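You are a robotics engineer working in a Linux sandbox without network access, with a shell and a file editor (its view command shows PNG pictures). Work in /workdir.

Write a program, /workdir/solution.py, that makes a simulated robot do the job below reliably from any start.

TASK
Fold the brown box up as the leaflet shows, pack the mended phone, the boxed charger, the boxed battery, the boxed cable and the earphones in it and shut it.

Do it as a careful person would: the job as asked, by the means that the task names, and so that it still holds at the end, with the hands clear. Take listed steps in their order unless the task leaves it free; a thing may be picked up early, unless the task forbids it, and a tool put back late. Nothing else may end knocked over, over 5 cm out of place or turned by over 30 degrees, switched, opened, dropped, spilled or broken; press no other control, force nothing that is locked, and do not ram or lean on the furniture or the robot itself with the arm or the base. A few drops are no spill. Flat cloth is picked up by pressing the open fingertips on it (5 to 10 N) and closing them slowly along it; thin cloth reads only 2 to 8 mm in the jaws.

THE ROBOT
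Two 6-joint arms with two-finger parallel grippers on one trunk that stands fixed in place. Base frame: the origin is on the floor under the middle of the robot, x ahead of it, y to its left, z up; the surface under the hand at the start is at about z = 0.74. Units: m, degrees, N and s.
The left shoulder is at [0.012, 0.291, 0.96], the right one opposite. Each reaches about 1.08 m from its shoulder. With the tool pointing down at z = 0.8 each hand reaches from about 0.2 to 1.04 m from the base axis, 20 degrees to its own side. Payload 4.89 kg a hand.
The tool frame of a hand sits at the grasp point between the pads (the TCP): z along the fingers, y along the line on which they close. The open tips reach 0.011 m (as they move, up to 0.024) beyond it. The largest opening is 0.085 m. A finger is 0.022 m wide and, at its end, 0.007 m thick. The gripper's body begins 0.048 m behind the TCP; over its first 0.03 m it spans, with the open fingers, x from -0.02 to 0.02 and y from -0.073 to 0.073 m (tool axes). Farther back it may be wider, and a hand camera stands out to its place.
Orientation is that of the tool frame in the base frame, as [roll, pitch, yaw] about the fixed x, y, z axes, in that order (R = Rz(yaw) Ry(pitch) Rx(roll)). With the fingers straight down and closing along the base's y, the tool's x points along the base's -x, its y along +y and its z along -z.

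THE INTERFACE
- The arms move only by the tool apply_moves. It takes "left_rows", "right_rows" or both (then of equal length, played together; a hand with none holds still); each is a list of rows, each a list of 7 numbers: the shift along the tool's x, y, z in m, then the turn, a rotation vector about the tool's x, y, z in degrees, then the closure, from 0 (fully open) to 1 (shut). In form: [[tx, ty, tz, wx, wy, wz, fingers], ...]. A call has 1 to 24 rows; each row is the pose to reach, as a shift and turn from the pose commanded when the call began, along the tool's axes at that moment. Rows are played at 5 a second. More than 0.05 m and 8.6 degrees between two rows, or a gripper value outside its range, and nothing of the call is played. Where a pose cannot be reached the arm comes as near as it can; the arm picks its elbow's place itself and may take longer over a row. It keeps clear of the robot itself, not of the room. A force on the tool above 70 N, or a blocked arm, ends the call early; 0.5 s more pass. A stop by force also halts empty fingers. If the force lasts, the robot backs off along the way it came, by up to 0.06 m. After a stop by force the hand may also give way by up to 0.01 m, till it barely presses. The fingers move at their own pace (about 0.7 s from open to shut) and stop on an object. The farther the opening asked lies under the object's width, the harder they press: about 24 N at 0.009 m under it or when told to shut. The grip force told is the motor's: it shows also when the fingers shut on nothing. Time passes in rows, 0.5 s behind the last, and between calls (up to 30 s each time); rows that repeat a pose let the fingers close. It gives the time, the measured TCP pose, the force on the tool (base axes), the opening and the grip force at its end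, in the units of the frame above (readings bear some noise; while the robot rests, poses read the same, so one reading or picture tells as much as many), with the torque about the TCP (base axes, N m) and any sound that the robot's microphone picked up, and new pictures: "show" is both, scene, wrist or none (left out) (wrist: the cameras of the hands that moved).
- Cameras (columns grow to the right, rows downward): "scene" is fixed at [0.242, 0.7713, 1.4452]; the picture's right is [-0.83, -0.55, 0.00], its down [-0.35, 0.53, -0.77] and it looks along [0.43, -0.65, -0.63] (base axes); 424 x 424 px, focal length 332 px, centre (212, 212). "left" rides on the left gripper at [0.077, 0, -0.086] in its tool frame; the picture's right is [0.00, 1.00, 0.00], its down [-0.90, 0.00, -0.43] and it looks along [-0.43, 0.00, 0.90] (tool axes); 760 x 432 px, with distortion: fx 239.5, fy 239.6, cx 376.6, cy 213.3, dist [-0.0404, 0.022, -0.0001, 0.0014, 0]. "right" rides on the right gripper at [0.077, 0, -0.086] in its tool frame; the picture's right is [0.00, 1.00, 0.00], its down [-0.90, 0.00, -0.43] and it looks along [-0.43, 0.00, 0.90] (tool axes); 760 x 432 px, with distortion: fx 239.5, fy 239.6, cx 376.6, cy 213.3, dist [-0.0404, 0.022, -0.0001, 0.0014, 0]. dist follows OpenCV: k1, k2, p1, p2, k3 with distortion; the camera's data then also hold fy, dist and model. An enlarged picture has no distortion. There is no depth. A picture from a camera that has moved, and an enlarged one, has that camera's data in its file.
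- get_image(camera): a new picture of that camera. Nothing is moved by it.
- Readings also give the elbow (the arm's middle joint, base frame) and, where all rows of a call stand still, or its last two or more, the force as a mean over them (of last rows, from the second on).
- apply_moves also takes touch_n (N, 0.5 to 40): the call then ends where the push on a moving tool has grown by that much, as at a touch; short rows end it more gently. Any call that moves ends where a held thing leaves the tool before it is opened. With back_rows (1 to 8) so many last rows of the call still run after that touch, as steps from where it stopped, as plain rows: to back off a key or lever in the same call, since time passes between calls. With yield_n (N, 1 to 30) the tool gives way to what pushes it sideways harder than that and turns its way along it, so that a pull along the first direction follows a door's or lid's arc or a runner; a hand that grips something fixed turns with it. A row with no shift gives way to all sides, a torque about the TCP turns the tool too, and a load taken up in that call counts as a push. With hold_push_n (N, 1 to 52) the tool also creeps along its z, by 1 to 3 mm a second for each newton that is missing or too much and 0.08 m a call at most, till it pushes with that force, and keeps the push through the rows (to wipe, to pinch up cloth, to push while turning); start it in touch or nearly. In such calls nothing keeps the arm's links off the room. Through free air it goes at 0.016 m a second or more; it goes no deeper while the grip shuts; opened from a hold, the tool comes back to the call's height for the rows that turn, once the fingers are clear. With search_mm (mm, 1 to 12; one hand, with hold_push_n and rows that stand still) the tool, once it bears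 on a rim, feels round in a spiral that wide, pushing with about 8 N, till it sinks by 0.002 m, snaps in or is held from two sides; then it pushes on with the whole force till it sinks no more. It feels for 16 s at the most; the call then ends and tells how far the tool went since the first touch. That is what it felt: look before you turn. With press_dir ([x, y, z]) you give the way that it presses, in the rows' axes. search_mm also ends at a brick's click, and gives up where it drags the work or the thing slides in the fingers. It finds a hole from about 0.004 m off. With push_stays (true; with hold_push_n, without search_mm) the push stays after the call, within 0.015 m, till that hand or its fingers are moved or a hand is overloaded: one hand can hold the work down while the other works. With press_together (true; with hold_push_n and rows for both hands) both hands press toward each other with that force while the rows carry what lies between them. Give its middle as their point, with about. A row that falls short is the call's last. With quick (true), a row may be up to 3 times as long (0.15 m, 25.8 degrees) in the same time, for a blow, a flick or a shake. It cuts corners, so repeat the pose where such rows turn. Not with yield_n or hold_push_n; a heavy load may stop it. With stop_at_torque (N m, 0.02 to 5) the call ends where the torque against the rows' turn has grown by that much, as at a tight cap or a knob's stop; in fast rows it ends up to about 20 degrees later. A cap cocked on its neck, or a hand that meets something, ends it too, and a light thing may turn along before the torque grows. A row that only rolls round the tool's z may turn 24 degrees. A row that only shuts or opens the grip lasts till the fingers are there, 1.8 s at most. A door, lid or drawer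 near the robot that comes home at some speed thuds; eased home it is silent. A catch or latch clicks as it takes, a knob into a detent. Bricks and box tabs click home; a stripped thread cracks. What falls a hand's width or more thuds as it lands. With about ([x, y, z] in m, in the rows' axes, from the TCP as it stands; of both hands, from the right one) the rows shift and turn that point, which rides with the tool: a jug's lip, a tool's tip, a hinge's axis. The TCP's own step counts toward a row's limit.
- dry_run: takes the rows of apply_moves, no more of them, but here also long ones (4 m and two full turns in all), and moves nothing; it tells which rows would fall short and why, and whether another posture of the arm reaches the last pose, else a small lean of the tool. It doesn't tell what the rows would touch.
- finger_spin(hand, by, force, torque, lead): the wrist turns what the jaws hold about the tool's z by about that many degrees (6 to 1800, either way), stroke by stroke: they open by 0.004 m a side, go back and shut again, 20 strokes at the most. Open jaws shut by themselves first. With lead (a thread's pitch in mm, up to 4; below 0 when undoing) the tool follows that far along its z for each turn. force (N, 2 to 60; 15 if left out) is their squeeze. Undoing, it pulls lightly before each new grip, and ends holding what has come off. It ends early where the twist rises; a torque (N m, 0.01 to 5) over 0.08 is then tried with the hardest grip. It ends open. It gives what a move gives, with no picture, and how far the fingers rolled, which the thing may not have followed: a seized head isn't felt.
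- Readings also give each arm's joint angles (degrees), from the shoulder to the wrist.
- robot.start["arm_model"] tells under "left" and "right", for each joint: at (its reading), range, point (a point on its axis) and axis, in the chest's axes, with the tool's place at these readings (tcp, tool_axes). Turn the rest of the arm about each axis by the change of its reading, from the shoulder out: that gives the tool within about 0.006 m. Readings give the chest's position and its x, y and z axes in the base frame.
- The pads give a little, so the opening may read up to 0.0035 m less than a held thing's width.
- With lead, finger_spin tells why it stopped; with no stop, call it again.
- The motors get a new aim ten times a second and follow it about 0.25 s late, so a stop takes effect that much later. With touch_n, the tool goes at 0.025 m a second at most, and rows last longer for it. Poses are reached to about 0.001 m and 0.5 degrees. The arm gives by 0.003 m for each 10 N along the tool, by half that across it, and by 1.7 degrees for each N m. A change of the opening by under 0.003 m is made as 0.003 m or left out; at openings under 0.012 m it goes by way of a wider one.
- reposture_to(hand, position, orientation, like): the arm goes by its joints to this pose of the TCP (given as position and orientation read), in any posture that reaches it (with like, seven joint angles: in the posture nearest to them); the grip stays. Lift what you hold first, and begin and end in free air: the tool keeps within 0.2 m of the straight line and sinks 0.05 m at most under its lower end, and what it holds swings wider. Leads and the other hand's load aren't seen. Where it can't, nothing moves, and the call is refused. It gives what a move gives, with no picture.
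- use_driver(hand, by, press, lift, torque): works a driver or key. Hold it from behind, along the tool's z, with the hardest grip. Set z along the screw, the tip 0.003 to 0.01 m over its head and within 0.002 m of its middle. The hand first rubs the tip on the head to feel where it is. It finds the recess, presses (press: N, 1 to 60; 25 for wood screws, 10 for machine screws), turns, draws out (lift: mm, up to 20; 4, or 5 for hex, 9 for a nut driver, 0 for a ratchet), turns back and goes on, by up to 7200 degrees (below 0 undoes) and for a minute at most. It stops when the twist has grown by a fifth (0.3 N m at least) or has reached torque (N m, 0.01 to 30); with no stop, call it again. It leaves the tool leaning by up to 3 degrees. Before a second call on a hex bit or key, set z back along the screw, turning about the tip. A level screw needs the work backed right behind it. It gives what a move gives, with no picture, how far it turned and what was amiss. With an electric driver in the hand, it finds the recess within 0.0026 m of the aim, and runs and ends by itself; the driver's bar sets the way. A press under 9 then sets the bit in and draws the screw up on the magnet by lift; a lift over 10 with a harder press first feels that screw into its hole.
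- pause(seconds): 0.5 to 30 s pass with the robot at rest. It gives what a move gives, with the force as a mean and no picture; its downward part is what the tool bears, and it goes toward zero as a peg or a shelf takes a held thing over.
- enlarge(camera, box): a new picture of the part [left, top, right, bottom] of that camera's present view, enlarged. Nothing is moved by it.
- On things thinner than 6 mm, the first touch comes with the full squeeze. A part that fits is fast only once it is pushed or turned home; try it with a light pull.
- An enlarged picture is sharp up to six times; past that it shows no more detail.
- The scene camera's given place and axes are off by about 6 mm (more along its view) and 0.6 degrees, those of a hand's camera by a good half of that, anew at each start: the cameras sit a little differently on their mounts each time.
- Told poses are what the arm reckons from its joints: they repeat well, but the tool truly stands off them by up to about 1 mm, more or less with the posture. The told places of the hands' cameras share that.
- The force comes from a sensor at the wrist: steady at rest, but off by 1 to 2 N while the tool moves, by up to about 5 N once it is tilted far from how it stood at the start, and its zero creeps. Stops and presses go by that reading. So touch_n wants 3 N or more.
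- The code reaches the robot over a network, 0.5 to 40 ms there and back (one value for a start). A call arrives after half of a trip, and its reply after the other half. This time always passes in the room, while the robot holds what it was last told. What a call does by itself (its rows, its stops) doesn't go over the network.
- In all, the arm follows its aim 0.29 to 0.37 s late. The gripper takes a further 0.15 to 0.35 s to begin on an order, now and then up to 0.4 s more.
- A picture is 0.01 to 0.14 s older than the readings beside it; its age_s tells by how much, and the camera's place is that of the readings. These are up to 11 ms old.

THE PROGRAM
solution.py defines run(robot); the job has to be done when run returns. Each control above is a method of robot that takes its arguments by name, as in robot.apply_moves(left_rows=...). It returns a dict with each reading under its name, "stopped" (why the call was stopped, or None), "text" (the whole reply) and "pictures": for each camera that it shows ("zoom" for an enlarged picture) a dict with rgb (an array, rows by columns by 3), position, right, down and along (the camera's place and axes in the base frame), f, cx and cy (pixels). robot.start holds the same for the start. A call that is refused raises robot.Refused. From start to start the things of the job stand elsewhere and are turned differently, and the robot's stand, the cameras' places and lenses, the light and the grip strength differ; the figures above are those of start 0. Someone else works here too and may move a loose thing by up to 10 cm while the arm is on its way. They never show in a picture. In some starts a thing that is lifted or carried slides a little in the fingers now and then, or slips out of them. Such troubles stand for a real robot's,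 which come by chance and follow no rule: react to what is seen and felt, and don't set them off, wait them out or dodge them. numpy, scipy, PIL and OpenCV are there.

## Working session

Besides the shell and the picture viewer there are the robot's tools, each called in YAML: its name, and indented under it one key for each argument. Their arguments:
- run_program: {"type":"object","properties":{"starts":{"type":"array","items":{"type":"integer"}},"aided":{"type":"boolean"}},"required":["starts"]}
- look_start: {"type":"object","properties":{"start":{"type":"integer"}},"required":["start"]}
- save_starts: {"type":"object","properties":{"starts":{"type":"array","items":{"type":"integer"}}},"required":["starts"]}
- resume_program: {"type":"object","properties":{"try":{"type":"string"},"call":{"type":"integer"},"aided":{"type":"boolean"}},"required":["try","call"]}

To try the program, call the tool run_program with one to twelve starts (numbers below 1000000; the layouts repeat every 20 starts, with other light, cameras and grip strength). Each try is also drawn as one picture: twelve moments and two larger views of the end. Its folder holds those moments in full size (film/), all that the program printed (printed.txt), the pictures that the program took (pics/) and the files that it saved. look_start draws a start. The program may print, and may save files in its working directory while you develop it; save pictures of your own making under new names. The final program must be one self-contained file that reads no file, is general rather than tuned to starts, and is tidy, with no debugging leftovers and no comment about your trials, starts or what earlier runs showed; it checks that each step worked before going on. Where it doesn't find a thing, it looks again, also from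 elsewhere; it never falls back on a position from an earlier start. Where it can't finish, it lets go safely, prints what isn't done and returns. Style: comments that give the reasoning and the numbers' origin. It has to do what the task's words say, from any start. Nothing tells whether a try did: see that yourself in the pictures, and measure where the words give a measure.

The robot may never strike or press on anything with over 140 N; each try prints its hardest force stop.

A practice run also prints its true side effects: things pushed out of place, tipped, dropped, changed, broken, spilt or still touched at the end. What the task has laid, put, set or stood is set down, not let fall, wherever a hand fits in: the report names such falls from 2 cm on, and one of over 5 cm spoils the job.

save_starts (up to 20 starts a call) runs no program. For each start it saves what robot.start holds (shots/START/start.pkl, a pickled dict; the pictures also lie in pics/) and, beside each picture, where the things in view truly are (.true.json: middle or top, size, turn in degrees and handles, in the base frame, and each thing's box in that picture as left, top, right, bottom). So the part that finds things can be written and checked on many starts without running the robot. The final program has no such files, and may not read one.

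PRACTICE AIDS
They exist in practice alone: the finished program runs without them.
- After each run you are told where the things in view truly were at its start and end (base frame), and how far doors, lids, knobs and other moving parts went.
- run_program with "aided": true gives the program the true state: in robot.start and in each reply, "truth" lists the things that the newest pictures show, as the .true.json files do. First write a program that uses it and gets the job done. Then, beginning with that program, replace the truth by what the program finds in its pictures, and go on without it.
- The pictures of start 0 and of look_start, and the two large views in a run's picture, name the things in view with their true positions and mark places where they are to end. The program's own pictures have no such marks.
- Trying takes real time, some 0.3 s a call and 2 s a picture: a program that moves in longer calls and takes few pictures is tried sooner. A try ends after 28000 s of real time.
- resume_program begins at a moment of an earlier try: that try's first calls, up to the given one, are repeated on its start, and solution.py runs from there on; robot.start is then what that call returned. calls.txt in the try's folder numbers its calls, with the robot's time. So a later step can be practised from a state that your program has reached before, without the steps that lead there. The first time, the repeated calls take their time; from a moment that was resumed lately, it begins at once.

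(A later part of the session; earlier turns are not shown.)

```bash
cd /workdir; ls; ls runs | tail -5; tail -2 runs/041_start12/calls.txt; cat dev/lib.py; cat dev/prim.py; cat dev/e15.py
```

```text
dev
overview.py
pics
runs
shots
solution.py
start0
037_start12
038_start12
039_start12
040_start12
041_start12
260 489.6 s apply_moves
261 489.6 s get_image
import numpy as np, pickle, cv2
from PIL import Image
from scipy.spatial.transform import Rotation as Ro
np.set_printoptions(precision=4,suppress=True,linewidth=200)
def Rm(o): return Ro.from_euler('xyz',o,degrees=True).as_matrix()
def rot(ax,deg):
    ax=np.array(ax,float); return Ro.from_rotvec(ax/np.linalg.norm(ax)*np.radians(deg)).as_matrix()
X,Y,Z=np.eye(3)
DOWN=np.diag([-1.,1,-1])
HANDS=('left','right')
def interp(a,b,n):
    rv=Ro.from_matrix(a[1].T@b[1]).as_rotvec()
    return [(a[0]+(b[0]-a[0])*k/n,a[1]@Ro.from_rotvec(rv*k/n).as_matrix(),b[2]) for k in range(1,n+1)]
class B:
    def __init__(s,robot):
        s.r=robot; s.last=robot.start
        s.c={h:(np.array(robot.start[h+'_position']),Rm(robot.start[h+'_orientation']),0. if robot.start[h+'_grip_width']>0.08 else 1-robot.start[h+'_grip_width']/0.085 if robot.start[h+'_grip_width']>0.004 else 1.) for h in HANDS}
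        s.T={}; s.k=0; s.note(robot.start)
        for h in HANDS: s.sync(h,True)
        if 'scene' not in robot.start.get('pictures',{}):
            r=robot.get_image(camera='scene'); s.scene=r['pictures']['scene']; s.note(r)
    def note(s,r):
        s.last={**s.last,**r}
        if s.k!=None:
            for k in r:
                if 'sound' in k or 'hear' in k: print('SOUND',k,r[k])
            for l in r.get('text','').split('\n'):
                pass
        for t in r.get('truth') or []: s.T[t['name'].replace('brown box ','')]=t
    def pos(s,h): return np.array(s.last[h+'_position'])
    def F(s,h): return np.array(s.last[h+'_ft_force'])
    def sync(s,h,loaded=False):
        R=Rm(s.last[h+'_orientation']); p=s.pos(h)
        if loaded: p=p-R@(np.array([2e-4,2e-4,3e-4])*(R.T@s.F(h))); R=s.c[h][1]
        s.c[h]=(p,R,s.c[h][2])
    def move(s,v=0.04,w=8,hold=0,**kw):
        ways={h:kw.pop(h) for h in HANDS if h in kw}
        for h in ways:
            if not isinstance(ways[h],list): ways[h]=[ways[h]]
        N=max(len(x) for x in ways.values()); P={h:[] for h in ways}; cur={h:s.c[h] for h in ways}
        for i in range(N):
            nxt={}; n=1
            for h in ways:
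                q=ways[h][min(i,len(ways[h])-1)]; q=tuple(q)+(None,)*(3-len(q))
                q=tuple(cur[h][j] if q[j] is None else q[j] for j in range(3)); nxt[h]=(np.array(q[0],float),q[1],q[2])
                n=max(n,int(np.ceil(max(np.linalg.norm(q[0]-cur[h][0])/v,np.degrees(Ro.from_matrix(cur[h][1].T@q[1]).magnitude())/w)-1e-6)))
            for h in ways: P[h]+=interp(cur[h],nxt[h],n); cur[h]=nxt[h]
        for h in ways: P[h]+=[P[h][-1]]*hold
        n=len(next(iter(P.values())))
        for i in range(0,n,24):
            a={}
            for h in ways:
                p0,R0,_=s.c[h]
                a[h+'_rows']=[[float(x) for x in list(R0.T@(q-p0))+list(np.degrees(Ro.from_matrix(R0.T@Q).as_rotvec()))+[g]] for q,Q,g in P[h][i:i+24]]
            r=s.r.apply_moves(**a,**kw); s.note(r)
            for h in ways:
                s.c[h]=P[h][min(n,i+24)-1]
                e=np.linalg.norm(s.pos(h)-s.c[h][0])
                if r['stopped'] or 'yield_n' in kw: s.sync(h)
                elif 'hold_push_n' in kw: s.sync(h,True)
                elif e>0.005+0.0004*np.linalg.norm(s.F(h)): print('SHORT',h,round(e,4),[l for l in r['text'].split('\n') if 'short' in l or 'reach' in l]); s.sync(h)
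            if r['stopped']:
                print('STOP',r['stopped'][:90]) if 'as was asked' not in r['stopped'] or kw.get('touch_n',0)>5 else 0; break
        return r
    def frame(s):
        b=s.T['brown box']; s.C=np.array(b['centre']); s.C[2]=0.74
        d=np.array(s.T['left side']['pivot'])-np.array(s.T['right side']['pivot']) if 'right side' in s.T and 'left side' in s.T and s.fresh else None
        a=b['yaw']+90 if d is None else np.degrees(np.arctan2(d[1],d[0]))-90
        s.Q=rot(Z,a)
    fresh=True
    def W(s,u,v,z): return s.C+s.Q@np.array([u,v,z])/1000
    def L(s,p): return s.Q.T@(np.array(p)-s.C)*1000
    def look(s,cam='scene',name=None,box=None):
        r=s.r.get_image(camera=cam) if box is None else s.r.enlarge(camera=cam,box=box); s.note(r)
        if name: sv(r,name,cam if box is None else 'zoom')
        return r
    def zoom(s,name,c=(0,0,20),half=0.2):
        p=getattr(s,'scene',None) or s.r.start['pictures']['scene']
        d=s.W(*c)-np.array(p['position']); z=d@np.array(p['along']); u=p['f']*(d@np.array(p['right']))/z+p['cx']; v=p['f']*(d@np.array(p['down']))/z+p['cy']; h=p['f']*half/z
        return s.look('scene',name,[int(u-h),int(v-h),int(u+h),int(v+h)])
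    def say(s,tag,r=None):
        t=tag+' '
        for h in HANDS: t+=f"{h[0]}:{np.round(s.L(s.pos(h)),1)} F{np.round(s.Q.T@s.F(h),1)} w{s.last[h+'_grip_width']*1000:.1f} "
        if r is not None:
            t+='\n    '+' '.join(f"{''.join(w[0] for w in q['name'].replace('brown box ','').split())}={q['now']:.0f}" for q in r.get('truth') or [] if 'now' in q)
            for q in r.get('truth') or []:
                if q['name']=='brown box': t+=f" box{np.round(s.L(q['centre']))} yaw{q['yaw']} tilt{q['tilt']}"
        print(t)
def sv(r,n,c='zoom'):
    p=r['pictures'][c]; Image.fromarray(p['rgb']).save(n+'.png'); pickle.dump(p,open(n+'.pkl','wb'))
def tipz(w): return 9.6+13.8*np.sqrt(max(0,1-(w/85.)**2))**1.0 if w<85 else 9.6
def G(w): return float(np.clip(1-w/85.,0,1))
def rz(a): return rot(Z,a)
class P(B):
    def pose(s,pt,R,w=0,side=0):
        """pt: box mm of the finger's inner bottom edge (side +-1) or of the tip's middle (0); R in box axes"""
        q=np.array(pt,float)-R@np.array([0,side*w/2,tipz(w)])
        return (s.W(*q),s.Q@R,G(w))
    def hold(s,h,u,v,R,n=30,z=110):
        s.move(**{h:[s.pose((u,v,z),R),s.pose((u,v,15),R)]})
        s.move(**{h:(s.c[h][0]-Z*0.025,)},touch_n=5,v=0.002)
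        s.move(**{h:(None,)},hold=6,hold_push_n=n,push_stays=True,press_dir=list(s.c[h][1].T@-Z))
    def unhold(s,h,z=0.1):
        s.move(**{h:(s.c[h][0]+Z*z,)}); s.sync(h)
    def ang(s,tag,cams=('scene',),names=None,pic=None):
        A={}
        for c in cams:
            r=s.zoom(pic,(20,0,20),0.25) if c=='scene' else s.look(c,pic and pic+'_'+c)
            for q in r.get('truth') or []:
                if 'now' in q: A[''.join(w[0] for w in q['name'].replace('brown box ','').split())]=q['now']
                if q['name']=='brown box': A['box']=(np.round(s.L(q['centre'])).tolist(),q['yaw'],q['tilt'])
        print(tag,' '.join(f'{k}={v}' for k,v in A.items() if (names is None and (k=='box' or abs(v)>0.5)) or (names and k in names)))
        return A
    def lift(s,h,hinge,out,L,R0,to=55,n=12):
        """hinge: box point on the crease (z=0), out: unit vector from crease to free edge"""
        hinge=np.array(hinge,float); out=np.array(out,float)
        side=np.sign(R0[:,1]@out); R=rot(np.cross(Z,out),3)@R0
        e=hinge+out*(L+6)
        s.move(**{h:[s.pose(e+Z*70,R,85,side),s.pose(e+Z*10,R,85,side)]})
        s.move(**{h:(s.c[h][0]-Z*0.02,)},touch_n=3,v=0.002)
        f0=s.F(h)
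        for k in range(3):
            s.move(**{h:(None,)},hold=11 if k==0 else 5,hold_push_n=n,press_dir=list(s.c[h][1].T@s.Q@-out),push_stays=True)
            if (s.F(h)-f0)@s.Q@out>0.75*n: break
        p0=s.c[h][0]; o=s.Q@out
        way=[(p0+(-o*(L*(1-np.cos(a))+1.5*np.sin(a))+Z*(L*np.sin(a)+1.5*(1-np.cos(a))))/1000,) for a in np.radians(np.linspace(0,to,19)[1:])]
        s.move(**{h:way}); 
        return R,side
    def side(s,h,sv_,stay=False):
        out=np.array([0,sv_,0.]); hinge=out*111.5
        R,side=s.lift(h,hinge,out,45,DOWN,to=35)
        def pt(d,z): return s.pose(hinge+out*d+Z*z,R,85,side)
        s.move(**{h:[pt(54,25)]},v=0.01); s.sync(h)
        way=[pt(54,2)]
        for a in np.radians(np.arange(12,81,6)): way.append(pt(45*np.cos(a)+1.5*np.sin(a)-1.5,max(2,min(45*np.sin(a)-8,28))))
        way+=[pt(-20,28),pt(-33,24),pt(-35,9)]
        s.move(**{h:way},v=0.008,hold=1); s.r.pause(seconds=7)
        if stay: return pt
        s.move(**{h:[pt(-30,30),pt(20,35),pt(20,70)]},v=0.012); s.sync(h)
    def ear(s,h,su,sv_,R,peak=148,start=-58,z=8,r=35):
        H=np.array([su*78.2,sv_*111.5,0])
        def pt(f,z):
            r=np.interp(f,[30,110],[44,28]); f=np.radians(f); d=np.array([su*np.cos(f),-sv_*np.sin(f),0]); n=np.array([su*np.sin(f),sv_*np.cos(f),0])
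            return s.pose(H+r*d+n*(1.5+11*abs(n@R[:,0])+7*abs(n@R[:,1]))+Z*z,R)
        s.move(**{h:[pt(start,70),pt(start,z)]})
        s.move(**{h:[pt(f,z) for f in np.linspace(start,peak,17)[1:]]},hold=2,touch_n=10); s.r.pause(seconds=5); s.ang('peak',[h],[('l' if sv_>0 else 'r')+('f' if su<0 else 'b')+'e'])
        s.move(**{h:[pt(f,z) for f in np.linspace(peak,60,6)[1:]]+[pt(60,70)]})
    def square(s,h,sv_,R):
        s.move(**{h:[s.pose((0,sv_*140,70),R),s.pose((0,sv_*140,25),R)]})
        s.move(**{h:s.pose((0,sv_*119,25),R)},v=0.002,touch_n=3); s.say('square')
        s.move(**{h:[s.pose((0,sv_*140,25),R),s.pose((0,sv_*140,70),R)]})
    def fold(s,h,hinge,out,L,R0,n=14,name=None,wait=7):
        hinge=np.array(hinge,float); out=np.array(out,float)
        R,side=s.lift(h,hinge,out,L,R0,to=35,n=n); s.ang('lift',[h],[name])
        def pt(d,z): return s.pose(hinge+out*d+Z*z,R,85,side)
        s.move(**{h:[pt(L+9,L*0.55)]},v=0.01); s.sync(h); s.ang('rel',[h],[name])
        way=[pt(L+9,2)]
        top=L*0.62
        for a in np.radians(np.arange(12,81,6)): way.append(pt(L*np.cos(a)+1.5*np.sin(a)-1.5,max(2,min(L*np.sin(a)-8,top))))
        way+=[pt(-L*0.44,top),pt(-L*0.73,top*0.86),pt(-L*0.78,L*0.2)]
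        s.move(**{h:way},v=0.008,hold=1); s.r.pause(seconds=wait); s.say('peak'); s.ang('peak',[h],[name])
        s.move(**{h:[pt(-L*0.67,L*0.67),pt(20,L*0.78),pt(20,70)]},v=0.012); s.sync(h); s.ang('rest',[h],[name])
    def reframe(s):
        s.ang('box',['scene'],['box']); b=s.T['brown box']; s.C=np.array(b['centre'][:2]+[0.74]); s.Q=rz(b['yaw']+90)
    def over(s,h,hinge,out,L,R0,name=None,wait=7,a0=14):
        hinge=np.array(hinge,float); out=np.array(out,float)
        side=np.sign(R0[:,1]@out); R=rot(np.cross(Z,out),3)@R0
        def pt(d,z): return s.pose(hinge+out*d+Z*z,R,85,side)
        s.move(**{h:[pt(L+9,60),pt(L+9,4.5)]})
        r=s.move(**{h:pt(L-8,4.5)},v=0.002,touch_n=3)
        tip=s.L(s.pos(h))+R@np.array([0,side*42.5,9.6]); d=(tip-hinge)@out; print('touch',r['stopped'] is not None,d)
        hinge=hinge+out*(d-L*np.cos(np.radians(a0))-0.4)
        way=[]; top=L*0.62
        for a in np.radians(np.arange(a0,81,6)): way.append(pt(L*np.cos(a)+1.5*np.sin(a)-1.5,max(4.5,min(L*(np.sin(a)-np.sin(np.radians(a0)))+4.5-3*np.sin(a),top))))
        way+=[pt(-L*0.44,top),pt(-L*0.73,top*0.86),pt(-L*0.78,L*0.2)]
        s.move(**{h:way},v=0.008,hold=1); s.r.pause(seconds=wait); s.say('peak'); s.ang('peak',[h],[name])
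        s.move(**{h:[pt(-L*0.67,L*0.67),pt(20,L*0.78),pt(20,70)]},v=0.012); s.sync(h); s.ang('rest',[h],[name])
    def fold2(s,h,hinge,out,L,R0,n,peak,name,wait=7):
        hinge=np.array(hinge,float); out=np.array(out,float)
        R,side=s.lift(h,hinge,out,L,R0,to=35,n=n)
        def pt(d,z): return s.pose(hinge+out*d+Z*z,R,85,side)
        s.move(**{h:[pt(L+9,L*0.55)]},v=0.01); s.sync(h); a0=13
        s.move(**{h:[pt(L+9,4.5)]})
        r=s.move(**{h:pt(L-8,4.5)},v=0.002,touch_n=3)
        tip=s.L(s.pos(h))+R@np.array([0,side*42.5,9.6]); d=(tip-hinge)@out
        hinge=hinge+out*(d-L*np.cos(np.radians(a0))-0.4)
        way=[]; top=L*0.62
        for a in np.radians(np.arange(a0,81,6)): way.append(pt(L*np.cos(a)+1.5*np.sin(a)-1.5,max(4.5,min(L*(np.sin(a)-np.sin(np.radians(a0)))+4.5-3*np.sin(a),top))))
        if peak>150: way+=[pt(-L*0.44,top),pt(-L*0.73,top*0.86),pt(-L*0.78,L*0.2)]; back=[pt(-L*0.67,L*0.67)]
        else: a=np.radians(peak); way+=[pt((top-1.5)/np.tan(a)+1.5/np.sin(a),top)]; back=[]
        s.move(**{h:way},v=0.008,hold=1); s.r.pause(seconds=wait); s.ang(f'{d:.1f} peak',[h],[name])
        s.move(**{h:back+[pt(28,L*0.7),pt(28,70)]},v=0.012); s.sync(h); s.ang('rest',[h],[name])
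    def backup(b,lean):
        def q(bw,w,back=0,l=3):
            R=rot(Y,-(bw+l))@rot(X,-lean)@rot(Y,5+20*bw/90)@DOWN
            return (b.W(*(onlid(bw,l,70,34*np.cos(np.radians(lean)))+[0,-107+34*np.sin(np.radians(lean)),0]-R[:,2]*back)),b.Q@R,G(w))
        b.move(right=[q(0,30,80,0),q(0,30,0,0)]); b.move(right=q(0,0,0,0),hold=4); b.say('grip')
        b.move(right=[q(a,0) for a in np.linspace(0,87,16)[1:]]); b.say('up'); b.r.pause(seconds=7)
        b.move(right=[q(a,0,l=0) for a in np.linspace(87,48,8)[1:]])
        b.move(right=q(48,30,l=0),hold=3); b.move(right=q(48,30,80,l=0))
def onlid(bw,l,s,n):
    a=np.radians([bw,bw+l,bw+l+90]); d=lambda a:np.array([np.cos(a),0,np.sin(a)])
    return np.array([81.5,0,1.5])+45.3*d(a[0])+s*d(a[1])+n*d(a[2])
def run(robot):
    b=P(robot); b.C=np.array([0.540,-0.014,0.74]); b.Q=rz(1.0)
    N=['bw','l','lf','rlw','llw','box']
    def A(t,pic=None):
        a=b.ang(f'{t} L{np.round(b.Q.T@b.F("left"),1)} R{np.round(b.Q.T@b.F("right"),1)}',['left','right'],N,pic)
        if abs(a['box'][0][0])>30: raise SystemExit
    def V(sg,bw,l,v,up=0):
        R=rot(X,-40*sg)@DOWN
        return b.pose(onlid(bw,l,118,14)+[-11,sg*v,up],R,85,sg*np.sign(R[1,1]))
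    def both(ws,**k): return b.move(left=[V(1,*w) for w in ws],right=[V(-1,*w) for w in ws],**k)
    both([(41,0,140,80),(41,0,140)]); A('at')
    both([(41,0,104)],v=0.005,hold=1); A('in','a')
    both([(a,0,104) for a in np.linspace(41,90,8)[1:]],v=0.01); A('bw')
    for l1,l2 in ((0,15),(15,35),(35,55),(55,70)):
        r=both([(90,l,104) for l in np.linspace(l1,l2,5)[1:]],v=0.01); A(l2)
    both([(90,70,125)],v=0.005,hold=1); A('out'); both([(90,70,150,60)]); A('free','b')
    RH=rot(X,-45)@rz(-90)@DOWN
    b.move(left=(b.W(-20,200,170),b.Q@RH,0))
    R0=rz(90)@DOWN; side=np.sign(R0[:,1]@X); h='right'
    def face(l,up=0): return b.pose(onlid(90,l,135,-1.5-up)+[0,0,0],R0,85,side)
    b.move(right=[(b.W(-80,-100,200),b.Q@R0,0),face(45)])
    for l1,l2 in ((45,70),(70,78),(78,85),(85,91)):
        r=b.move(right=[face(l) for l in np.linspace(l1,l2,5)[1:]],v=0.01,touch_n=25); A(l2)
    robot.pause(seconds=7)
    b.move(right=(b.c[h][0]+Z*0.1,),v=0.01); A('free','c')
    robot.pause(seconds=20); A('later')
```

```bash
cd /workdir; cat dev/lib.py dev/prim.py dev/e15.py > solution.py
```

```text
(no output)
```

resume_program:
  try: "041_start12"
  call: 261
  aided: true

```text
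start 12: the program ran to its end; ended at 557 s after 49 calls; force stops 0; side effects: none; picture: runs/042_start12/film.png
truly, at the start (base frame, m): brown box middle [0.599, -0.018, 0.741], turned -88.0 degrees; mended phone middle [0.53, -0.305, 0.754], turned -103.0 degrees; brown box inside top [0.601, -0.018, 0.743], turned -88.0 degrees; boxed charger middle [0.623, -0.305, 0.758], turned -110.0 degrees; boxed battery middle [0.595, -0.406, 0.754], turned -101.0 degrees; boxed cable middle [0.71, -0.329, 0.755], turned -104.0 degrees; earphones middle [0.682, -0.43, 0.755], turned -112.0 degrees; brown box left side middle [0.593, 0.116, 0.741], turned to 0.0 degrees (shut 90.0, open 0.0); brown box left front ear middle [0.487, 0.112, 0.741], turned to 0.0 degrees (shut 90.0, open 0.0); brown box front wall middle [0.495, -0.022, 0.741], turned to -0.0 degrees (shut 90.0, open 0.0); brown box wall top middle [0.469, -0.023, 0.741], turned to -0.0 degrees (shut 90.0, open 0.0); brown box left back ear middle [0.697, 0.121, 0.741], turned to 0.0 degrees (shut 90.0, open 0.0); brown box inner wall middle [0.444, -0.024, 0.741], turned to -0.0 degrees (shut 90.0, open 0.0); brown box back wall middle [0.703, -0.013, 0.741], turned to -0.0 degrees (shut 90.0, open 0.0); small black mat middle [0.613, -0.359, 0.743], turned -106.0 degrees; brown box right side middle [0.605, -0.152, 0.741], turned to 0.0 degrees (shut 90.0, open 0.0)
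truly, at the end (base frame, m): brown box middle [0.536, -0.015, 0.741], turned -90.0 degrees; brown box inside top [0.537, -0.015, 0.743], turned -90.0 degrees; earphones middle [0.683, -0.431, 0.755], turned -112.0 degrees; brown box wall top middle [0.457, -0.015, 0.786], turned to 90.9 degrees (shut 90.0, open 0.0); brown box front wall middle [0.454, -0.015, 0.764], turned to 89.4 degrees (shut 90.0, open 0.0); brown box inner wall middle [0.461, -0.015, 0.764], turned to 88.2 degrees (shut 90.0, open 0.0); brown box lid flap middle [0.467, -0.015, 0.764], turned to 98.2 degrees (shut 90.0, open 0.0); brown box lid middle [0.54, -0.015, 0.784], turned to 91.1 degrees (shut 90.0, open 0.0); brown box left lid wing middle [0.537, 0.093, 0.767], turned to 87.6 degrees (shut 90.0, open 0.0); brown box left side middle [0.535, 0.096, 0.764], turned to 90.0 degrees (shut 90.0, open 0.0); brown box right lid wing middle [0.538, -0.123, 0.767], turned to 87.7 degrees (shut 90.0, open 0.0); brown box right side middle [0.536, -0.127, 0.764], turned to 90.1 degrees (shut 90.0, open 0.0); brown box back wall middle [0.617, -0.015, 0.764], turned to 90.5 degrees (shut 90.0, open 0.0); brown box right back ear middle [0.614, -0.101, 0.764], turned to 90.0 degrees (shut 90.0, open 0.0); small black mat middle [0.614, -0.359, 0.743], turned -106.0 degrees
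truly, parts that move: brown box left side turns from 90 (shut) to 0 (open) degrees: 0 at the start, 0 to 90.1 on the way, 90 at the end; brown box left front ear turns from 90 (shut) to 0 (open) degrees: 0 at the start, 0 to 89.6 on the way, 89.6 at the end; brown box front wall turns from 90 (shut) to 0 (open) degrees: -0 at the start, -0 to 89.4 on the way, 89.4 at the end; brown box wall top turns from 90 (shut) to 0 (open) degrees: -0 at the start, -0 to 90.9 on the way, 90.9 at the end; brown box left back ear turns from 90 (shut) to 0 (open) degrees: 0 at the start, 0 to 90 on the way, 90 at the end; brown box inner wall turns from 90 (shut) to 0 (open) degrees: -0 at the start, -0 to 88.2 on the way, 88.2 at the end; brown box back wall turns from 90 (shut) to 0 (open) degrees: -0 at the start, -0 to 90.5 on the way, 90.5 at the end; brown box right side turns from 90 (shut) to 0 (open) degrees: 0 at the start, 0 to 90.1 on the way, 90.1 at the end
at L[ 1.1  0.3 -0.9] R[-0.2 -0.2 -2.2] box=([0.0, 0.0, 1.0], -89.0, 0) rlw=70.8 llw=57.1 lf=98.4 l=0.1 bw=41.6
in L[ 1.6  6.3 -0.2] R[ 0.6 -7.  -1.8] box=([0.0, 3.0, 1.0], -90.0, 0) llw=92.8 rlw=92.8 lf=98.4 l=0.1 bw=41.1
bw L[ 2.4  6.6 -1.7] R[ 0.1 -5.1 -0.9] box=([-5.0, 1.0, 2.0], -90.0, 0) llw=95.3 rlw=95.3 lf=98.4 l=6.1 bw=83.8
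15 L[1.5 7.2 1.6] R[-0.2 -4.9 -0.2] box=([-6.0, 1.0, 1.0], -90.0, 0) rlw=95.5 llw=96.4 lf=98.4 l=11.5 bw=90.5
35 L[1.7 7.  0.5] R[-0.7 -4.9  0.4] box=([-5.0, 1.0, 1.0], -90.0, 0) rlw=95.5 llw=97.0 lf=98.4 l=31.8
55 L[ 1.3  6.8 -0.4] R[ 0.3 -4.4  0.1] box=([-4.0, 0.0, 1.0], -90.0, 0) rlw=96.7 llw=97.0 lf=98.4 l=52.4
70 L[1.6 5.4 0.2] R[-0.4 -3.4 -0.7] box=([-4.0, -1.0, 1.0], -90.0, 0) rlw=97.8 llw=95.2 lf=98.4 l=67.7
out L[ 1.2 -0.  -0.5] R[-0.1 -0.1 -2.2] box=([-4.0, -1.0, 1.0], -90.0, 0) rlw=87.7 llw=87.7 lf=98.4 l=67.7
free L[ 1.6 -0.  -0.9] R[ 0.2 -0.1 -2.6] box=([-4.0, -1.0, 1.0], -90.0, 0) rlw=87.7 llw=87.7 lf=98.4 l=67.7
70 L[ 1.   0.5 -0.7] R[ 1.7 -0.   1.5] box=([-4.0, -1.0, 1.0], -90.0, 0) lf=98.4 l=68.3 llw=87.7 rlw=87.7
78 L[ 1.1  0.9 -0.5] R[ 0.9 -0.3  2.1] box=([-4.0, -1.0, 1.0], -90.0, 0) lf=98.3 l=76.9 llw=87.6 rlw=87.7
85 L[ 1.3  0.6 -0.6] R[-0.8 -0.1  1.7] box=([-4.0, -1.0, 1.0], -90.0, 0) lf=98.3 l=84.6 llw=87.6 rlw=87.7 bw=90.5
91 L[ 1.1  0.8 -0.5] R[-0.6 -0.6  1.7] box=([-4.0, -1.0, 1.0], -90.0, 0) lf=98.2 l=90.8 rlw=87.7 llw=87.6 bw=90.5
free L[ 1.3  0.8 -0.6] R[ 0.2 -0.4 -0.7] box=([-4.0, -1.0, 1.0], -90.0, 0) lf=98.2 l=91.1 llw=87.6 rlw=87.7
later L[ 1.3  0.8 -0.6] R[ 0.2 -0.4 -0.7] box=([-4.0, -1.0, 1.0], -90.0, 0) lf=98.2 l=91.1 llw=87.6 rlw=87.7
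```

View /workdir/runs/042_start12/film.png

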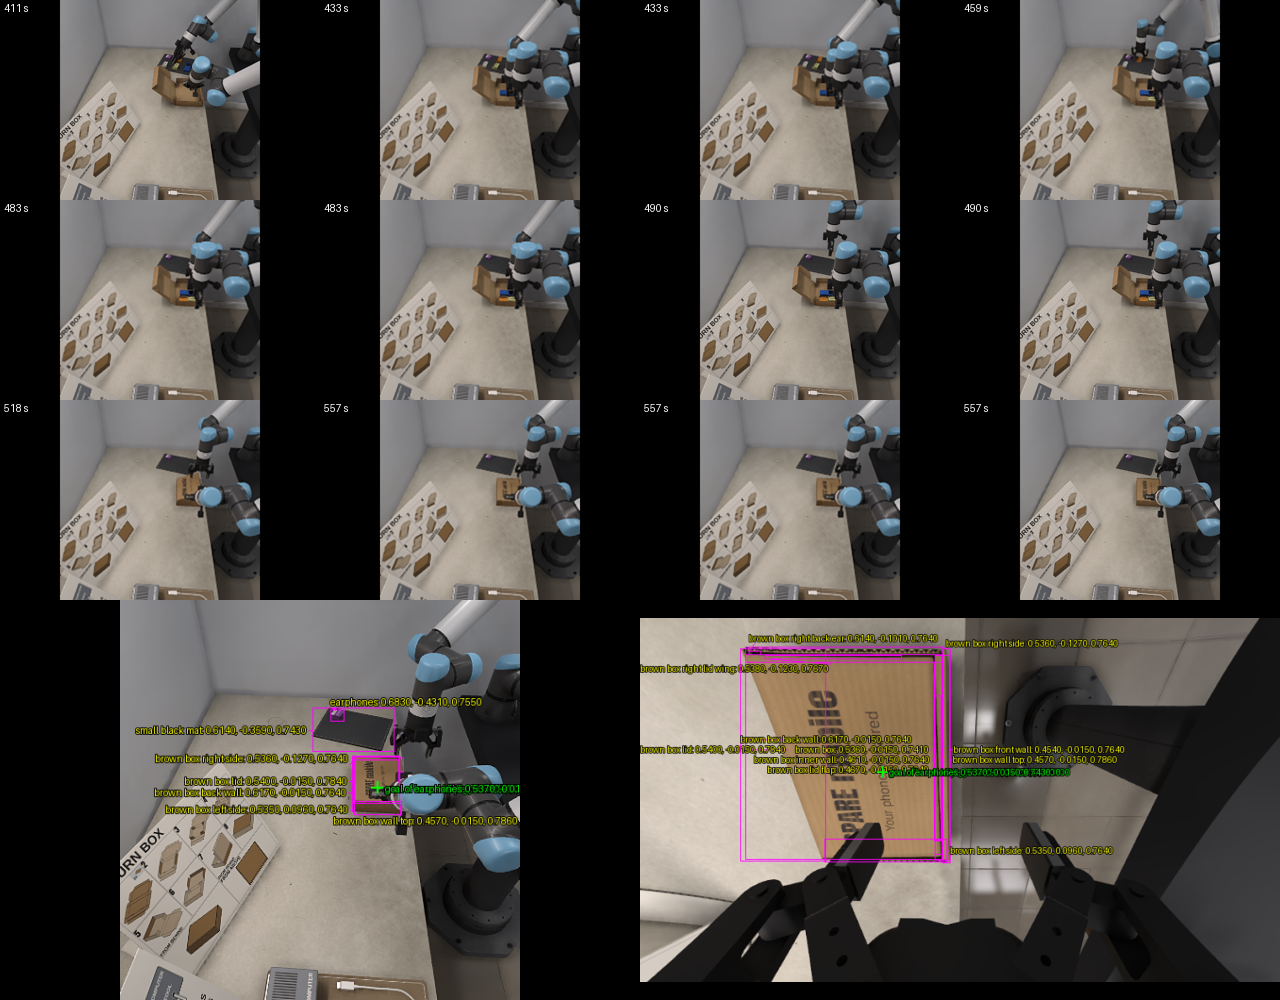

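```bash
cd /workdir; cat dev/e1.py; echo ------; cat dev/e2.py; echo -----; cat dev/e3.py; echo ------; cat dev/e10.py; echo -----; cat dev/e14.py; ls dev; cat dev/geom.py; cat dev/ortho.py
```

```text
def run(robot):
    b=P(robot); b.frame()
    RL=rot(X,-25)@rz(-90)@DOWN; RR=rot(X,25)@rz(90)@DOWN
    b.hold('left',0,70,RL)
    b.side('right',-1)
    b.unhold('left'); b.move(left=b.pose((0,200,150),DOWN,85))
    b.hold('right',0,-40,RR,z=80)
    b.side('left',1)
    b.ear('left',-1,1,rz(-90)@DOWN)
    b.ear('left',1,1,rz(-90)@DOWN); b.square('left',1,rz(-90)@DOWN); b.ang('ears',['left'])
    b.unhold('right'); b.move(right=b.pose((0,-200,150),rz(90)@DOWN))
    b.hold('left',30,55,RL,z=90)
    b.ear('right',1,-1,rz(90)@DOWN)
    b.ear('right',-1,-1,rz(90)@DOWN); b.square('right',-1,rz(90)@DOWN); b.ang('ears',['right','scene'],pic='a')
    h='right'; out=-X; hinge=out*81.5; b.C=np.array(b.T['brown box']['centre'][:2]+[0.74])
    R,side=b.lift(h,hinge,out,96,rz(90)@DOWN,to=36,n=9); b.ang('lift',['scene'],['fw','wt','iw'])
    def pt(d,z): return b.pose(hinge+out*d+Z*z,R,85,side)
    b.move(right=pt(105,52),v=0.01); b.sync(h); b.ang('rel',['scene'],['fw','wt','iw'])
    b.move(right=[pt(104,2)])
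    way=[pt(93*np.cos(a),max(2,min(96*np.sin(a)-9,82))) for a in np.radians(np.arange(7,86,4))]
    b.move(right=way,v=0.008); b.ang('up',['scene']); print(b.T['brown box'])
------
def run(robot):
    b=P(robot); b.C=np.array([0.604,-0.017,0.74]); b.Q=rz(2.7)
    h='right'; out=-X; hinge=out*81.5; L=96
    R0=rz(90)@DOWN
    side=np.sign(R0[:,1]@out)
    def A(t,pic=None): b.ang(f'{t} {np.round(b.L(b.pos(h)))} {np.round(b.Q.T@b.F(h),1)} w{b.last[h+"_grip_width"]*1000:.1f}',['scene',h],['fw','wt','iw','ls','rs','lfe','rfe'],pic)
    def q(u,z,w=30,R=R0): return b.pose((u,0,z),R,w,-side)   # inner finger's pad edge
    b.move(right=[q(-135,100),q(-135,72)],hold=3)
    b.move(right=[q(-75,72),q(-58,66)],v=0.006); A('in')
    for u,z in((-54,55),(-54,46),(-54,38),(-54,30),(-54,22),(-54,15)):
        b.move(right=q(u,z),v=0.004,hold=1); A(f'{u},{z}')
    for w in (22,16,12,8):
        b.move(right=q(-84+w+(1 if w<10 else 0),15,w),v=0.002,hold=4); A(f'w{w}'); print([l for l in b.last['text'].split('\n') if 'sound' in l or 'click' in l])
    b.move(right=q(-60,15,40),hold=4); A('open')
    b.move(right=q(-60,100,40)); A('up','b')
-----
def run(robot):
    b=P(robot); b.C=np.array([0.604,-0.017,0.74]); b.Q=rz(2.7)
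    h='right'; out=-X
    R0=rz(90)@DOWN
    side=np.sign(R0[:,1]@out)
    def A(t,pic=None): b.ang(f'{t} {np.round(b.L(b.pos(h)))} {np.round(b.Q.T@b.F(h),1)} w{b.last[h+"_grip_width"]*1000:.1f}',[h],['fw','wt','iw','ls','rs'],pic)
    def q(u,z,w=30,R=R0): return b.pose((u,0,z),R,w,-side)   # inner finger's pad edge
    for w in (22,16,14,12,10,8):
        r=b.move(right=q(-84+w+(1 if w<10 else 0),15,w),v=0.002,hold=4); A(f'w{w}')
    print(r['text'][:900])
    b.move(right=q(-60,15,40),hold=4); A('open')
    b.move(right=q(-60,100,40)); A('up')
    b.move(right=b.pose((-78,0,70),R0),hold=3)
    b.move(right=b.pose((-78,0,40),R0),touch_n=5,v=0.003); A('touch')
    for n in (10,20,30):
        b.move(right=(None,),hold=6,hold_push_n=n); A(f'press{n}')
    b.move(right=b.pose((-78,0,100),R0)); A('up','b')
------
def run(robot):
    b=P(robot); b.C=np.array([0.541,-0.017,0.74]); b.Q=rz(2.3)
    RL=rot(X,-25)@rz(-90)@DOWN; RR=rot(X,25)@rz(90)@DOWN
    N=['bw','l','lf','rlw','llw','box']
    b.hold('left',200,60,RL)
    b.fold2('right',(212,-107,0),-Y,35,DOWN,14,130,'rlw')
    b.unhold('left'); b.move(left=b.pose((200,200,150),DOWN,85))
    b.hold('right',200,-40,RR,z=80)
    b.fold2('left',(212,107,0),Y,35,DOWN,14,110,'llw')
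    b.unhold('right'); b.move(right=b.pose((220,-150,150),rz(90)@DOWN,85))
    b.hold('left',225,55,RL,z=80); b.reframe()
    b.fold2('right',(280.3,-20,0),X,36.7,rz(90)@DOWN,16,170,'lf')
    b.unhold('left'); b.hold('left',-10,60,RL,z=100); b.reframe()
    b.backup(b.T['right lid wing']['now']-90); b.ang('bw',['right','scene'],N)
    b.unhold('left'); b.move(right=b.pose((100,-100,230),rz(90)@DOWN,85))
-----
def run(robot):
    b=P(robot); b.C=np.array([0.540,-0.014,0.74]); b.Q=rz(1.0)
    b.move(left=b.pose((0,260,200),DOWN,85))
    slots={'mended phone':(2,0),'boxed charger':(-28,62),'boxed battery':(33,62),'boxed cable':(-28,-62)}
    for n,(u,v) in slots.items():
      for k in range(3):
        b.move(right=(b.W(30,-250,170),DOWN,0)); b.look('right')
        t=b.T[n]; c=np.array(t['centre']); L,w,hh=np.array(t['size'])*1000; a=(t['yaw']+90)%180-90
        R=rz(a)@DOWN; z=(6+3+tipz(w))/1000+0.74
        b.move(right=[((c[0],c[1],0.9),R,G(w+22)),((c[0],c[1],z),R,G(w+22))])
        b.move(right=(None,None,G(w-5)),hold=4)
        r=b.move(right=[((c[0],c[1],0.87),R)])
        if r['stopped'] or b.last['right_grip_force']<10: b.move(right=((c[0],c[1],0.9),R,0)); continue
        p=b.W(u,v,0)
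        b.move(right=[((p[0],p[1],0.87),b.Q@DOWN),((p[0],p[1],z+0.004),b.Q@DOWN)])
        r=b.move(right=((p[0],p[1],z-0.008),),v=0.002,touch_n=3)
        b.move(right=(None,None,G(w+8)),hold=3); b.move(right=((p[0],p[1],0.87),)); break
    b.move(right=b.pose((0,-200,200),DOWN,85)); b.ang('packed',['right'])
e1.py
e10.py
e11.py
e12.py
e13.py
e14.py
e15.py
e2.py
e3.py
e4.py
e5.py
e6.py
e7.py
e8.py
e9.py
geom.py
lib.py
lib0.py
ortho.py
prim.py
tops.py
import json,numpy as np
A={}
for s in range(20):
    T={}
    for c in ['scene','left','right']:
        for t in json.load(open(f'shots/{s}/pics/000_{c}.true.json'))['things']: T.setdefault(t['name'],t)
    b=T['brown box']; C=np.array(b['centre'][:2]); a=np.radians(b['yaw']+90)
    # refine yaw
    d=np.array(T['brown box left side']['centre'][:2])-C
    if 'brown box right side' in T: d=np.array(T['brown box left side']['centre'][:2])-np.array(T['brown box right side']['centre'][:2])
    a=np.arctan2(d[1],d[0])-np.pi/2
    M=np.array([[np.cos(a),np.sin(a)],[-np.sin(a),np.cos(a)]])
    for n,t in T.items():
        if n.startswith('brown box ') :
            for k in('centre','pivot','top'):
                if k in t: A.setdefault((n,k),[]).append(M@(np.array(t[k][:2])-C))
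            if 'handles' in t: A.setdefault((n,'h'),[]).append(M@(np.array(t['handles'][0][:2])-C))
    if 'small black mat' in T: print(T['small black mat'])
    print(s,[(n,T[n]['size']) for n in T if n in('mended phone','boxed charger','boxed battery','boxed cable','earphones')]) if s<3 else 0
for k,v in sorted(A.items()): print(k,np.round(np.mean(v,0)*1000,1),np.round(np.std(v,0)*1000,1),len(v))
import numpy as np,cv2,pickle
def proj(p,X):
    d=X-np.array(p['position']); z=d@np.array(p['along']); x=d@np.array(p['right'])/z; y=d@np.array(p['down'])/z
    if p.get('dist') is not None:
        k1,k2,p1,p2,k3=p['dist']; r2=x*x+y*y; k=1+k1*r2+k2*r2*r2+k3*r2**3
        x,y=x*k+2*p1*x*y+p2*(r2+2*x*x),y*k+p1*(r2+2*y*y)+2*p2*x*y
    u=p['f']*x+p['cx']; v=p.get('fy',p['f'])*y+p['cy']
    u=np.where(z>0,u,-1); return u,v
def ortho(p,O,ex,ey,W,H,res):
    i,j=np.meshgrid(np.arange(W),np.arange(H)); X=np.array(O)+i[...,None]*res*np.array(ex)+j[...,None]*res*np.array(ey)
    u,v=proj(p,X); h,w=p['rgb'].shape[:2]
    return cv2.remap(p['rgb'],(u-.5).astype('f4'),(v-.5).astype('f4'),cv2.INTER_LINEAR),(u>2)&(u<w-2)&(v>2)&(v<h-2),u,v
```

```bash
cd /workdir; cat dev/tops.py; python3 -c "
from PIL import Image
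print(Image.open('pics/tops.png').size)"; ls pics; python3 - <<'E'
import pickle
s=pickle.load(open('/workdir/shots/12/start.pkl','rb'))
print(s.keys())
import json
print(json.dumps(s['arm_model']))
for k,v in s['pictures']['left'].items():
    if k!='rgb': print(k,v)
E
```

```text
import sys; sys.path.insert(0,'dev')
from ortho import *
import json
from PIL import Image
res=0.004; W,H=425,275
def top(s):
    S=pickle.load(open(f'shots/{s}/start.pkl','rb')); out=np.zeros((H,W,3),np.uint8); best=np.zeros((H,W))
    for c in ('scene','left','right'):
        p=S['pictures'][c]; im,ok,u,v=ortho(p,(1.3,0.9,0.74),(0,-1,0),(-1,0,0),W,H,res)
        if c!='scene':
            ok&=~((v>230)&(abs(u-377)<(v-230)*0.9+130))
            sc=ok*(2-np.hypot(u-377,v-213)/400)
        else: sc=ok*0.5
        m=sc>best; out[m]=im[m]; best[m]=sc[m]
    for x in (0.4,0.6,0.8,1.0): out[int((1.3-x)/res),::4]=(255,0,0)
    for y in (-0.4,0,0.4): out[::4,int((0.9-y)/res)]=(255,0,0)
    cv2.putText(out,str(s),(5,20),0,0.7,(0,255,0),2)
    return out
T=[top(s) for s in range(20)]
Image.fromarray(np.vstack([np.hstack(T[i:i+4]) for i in range(0,20,4)])).save('pics/tops.png')
(1700, 1375)
all_scene.png
blank.png
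leaflet.png
leaflet2.png
t.png
tops.png
dict_keys(['stopped', 'text', 't', 'left_position', 'left_orientation', 'left_ft_force', 'left_wrist_torque', 'left_grip_width', 'left_grip_force', 'left_joint angles', 'left_elbow', 'right_position', 'right_orientation', 'right_ft_force', 'right_wrist_torque', 'right_grip_width', 'right_grip_force', 'right_joint angles', 'right_elbow', 'chest position', 'chest axes', 'pictures', 'arm_model'])
{"left": {"at": [21.99, 14.76, 0.0, 89.52, 104.32, 90.09, 21.96], "range": [[-170.0, 170.0], [-95.0, 112.0], [0.0, 0.0], [2.0, 164.0], [-66.0, 273.0], [-170.0, 170.0], [-175.0, 175.0]], "point": [[0.06, 0.42, 0.0], [0.0083, 0.292, 0.0], [0.0083, 0.292, 0.0], [0.1578, 0.373, 0.411], [0.51, 0.2308, 0.3143], [0.4625, 0.113, 0.3143], [0.5553, 0.0757, 0.2143]], "axis": [[0.0, 0.0, -1.0], [0.3744, 0.9273, 0.0], [0.0, 0.0, 0.0], [0.3744, 0.9273, 0.0], [-0.3744, -0.9273, 0.0], [0.9273, -0.3744, 0.0006], [-0.0012, -0.0012, 1.0]], "slides": [false, false, false, false, false, false, false], "tcp": [0.5555, 0.0759, 0.0723], "tool_axes": [[-1.0, 0.0004, -0.0012], [0.0004, 1.0, 0.0012], [0.0012, 0.0012, -1.0]]}, "right": {"at": [-12.88, -19.87, 0.0, 118.51, 98.57, 89.95, -13.03], "range": [[-170.0, 170.0], [-95.0, 112.0], [0.0, 0.0], [2.0, 164.0], [-66.0, 273.0], [-170.0, 170.0], [-175.0, 175.0]], "point": [[0.06, -0.42, 0.0], [0.0908, -0.2855, 0.0], [0.0908, -0.2855, 0.0], [-0.0792, -0.381, 0.3997], [0.2985, -0.4674, 0.3408], [0.3269, -0.3436, 0.3408], [0.4242, -0.3658, 0.2407]], "axis": [[0.0, 0.0, 1.0], [0.223, 0.9748, 0.0], [0.0, 0.0, 0.0], [0.223, 0.9748, 0.0], [-0.223, -0.9748, 0.0], [-0.9748, 0.223, 0.0012], [-0.001, 0.0012, -1.0]], "slides": [false, false, false, false, false, false, false], "tcp": [0.4241, -0.3656, 0.0986], "tool_axes": [[-1.0, -0.0025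, 0.001], [-0.0025, 1.0, 0.0012], [-0.001, 0.0012, -1.0]]}}
position [0.4773 0.0751 1.1187]
right [-9.e-04  1.e+00  2.e-03]
down [ 0.9025 -0.      0.4308]
along [ 0.4308  0.0023 -0.9025]
f 239.5
cx 376.6
cy 213.3
fy 239.6
dist [-0.0404  0.022  -0.0001  0.0014  0.    ]
model radial
age_s 0.053
```

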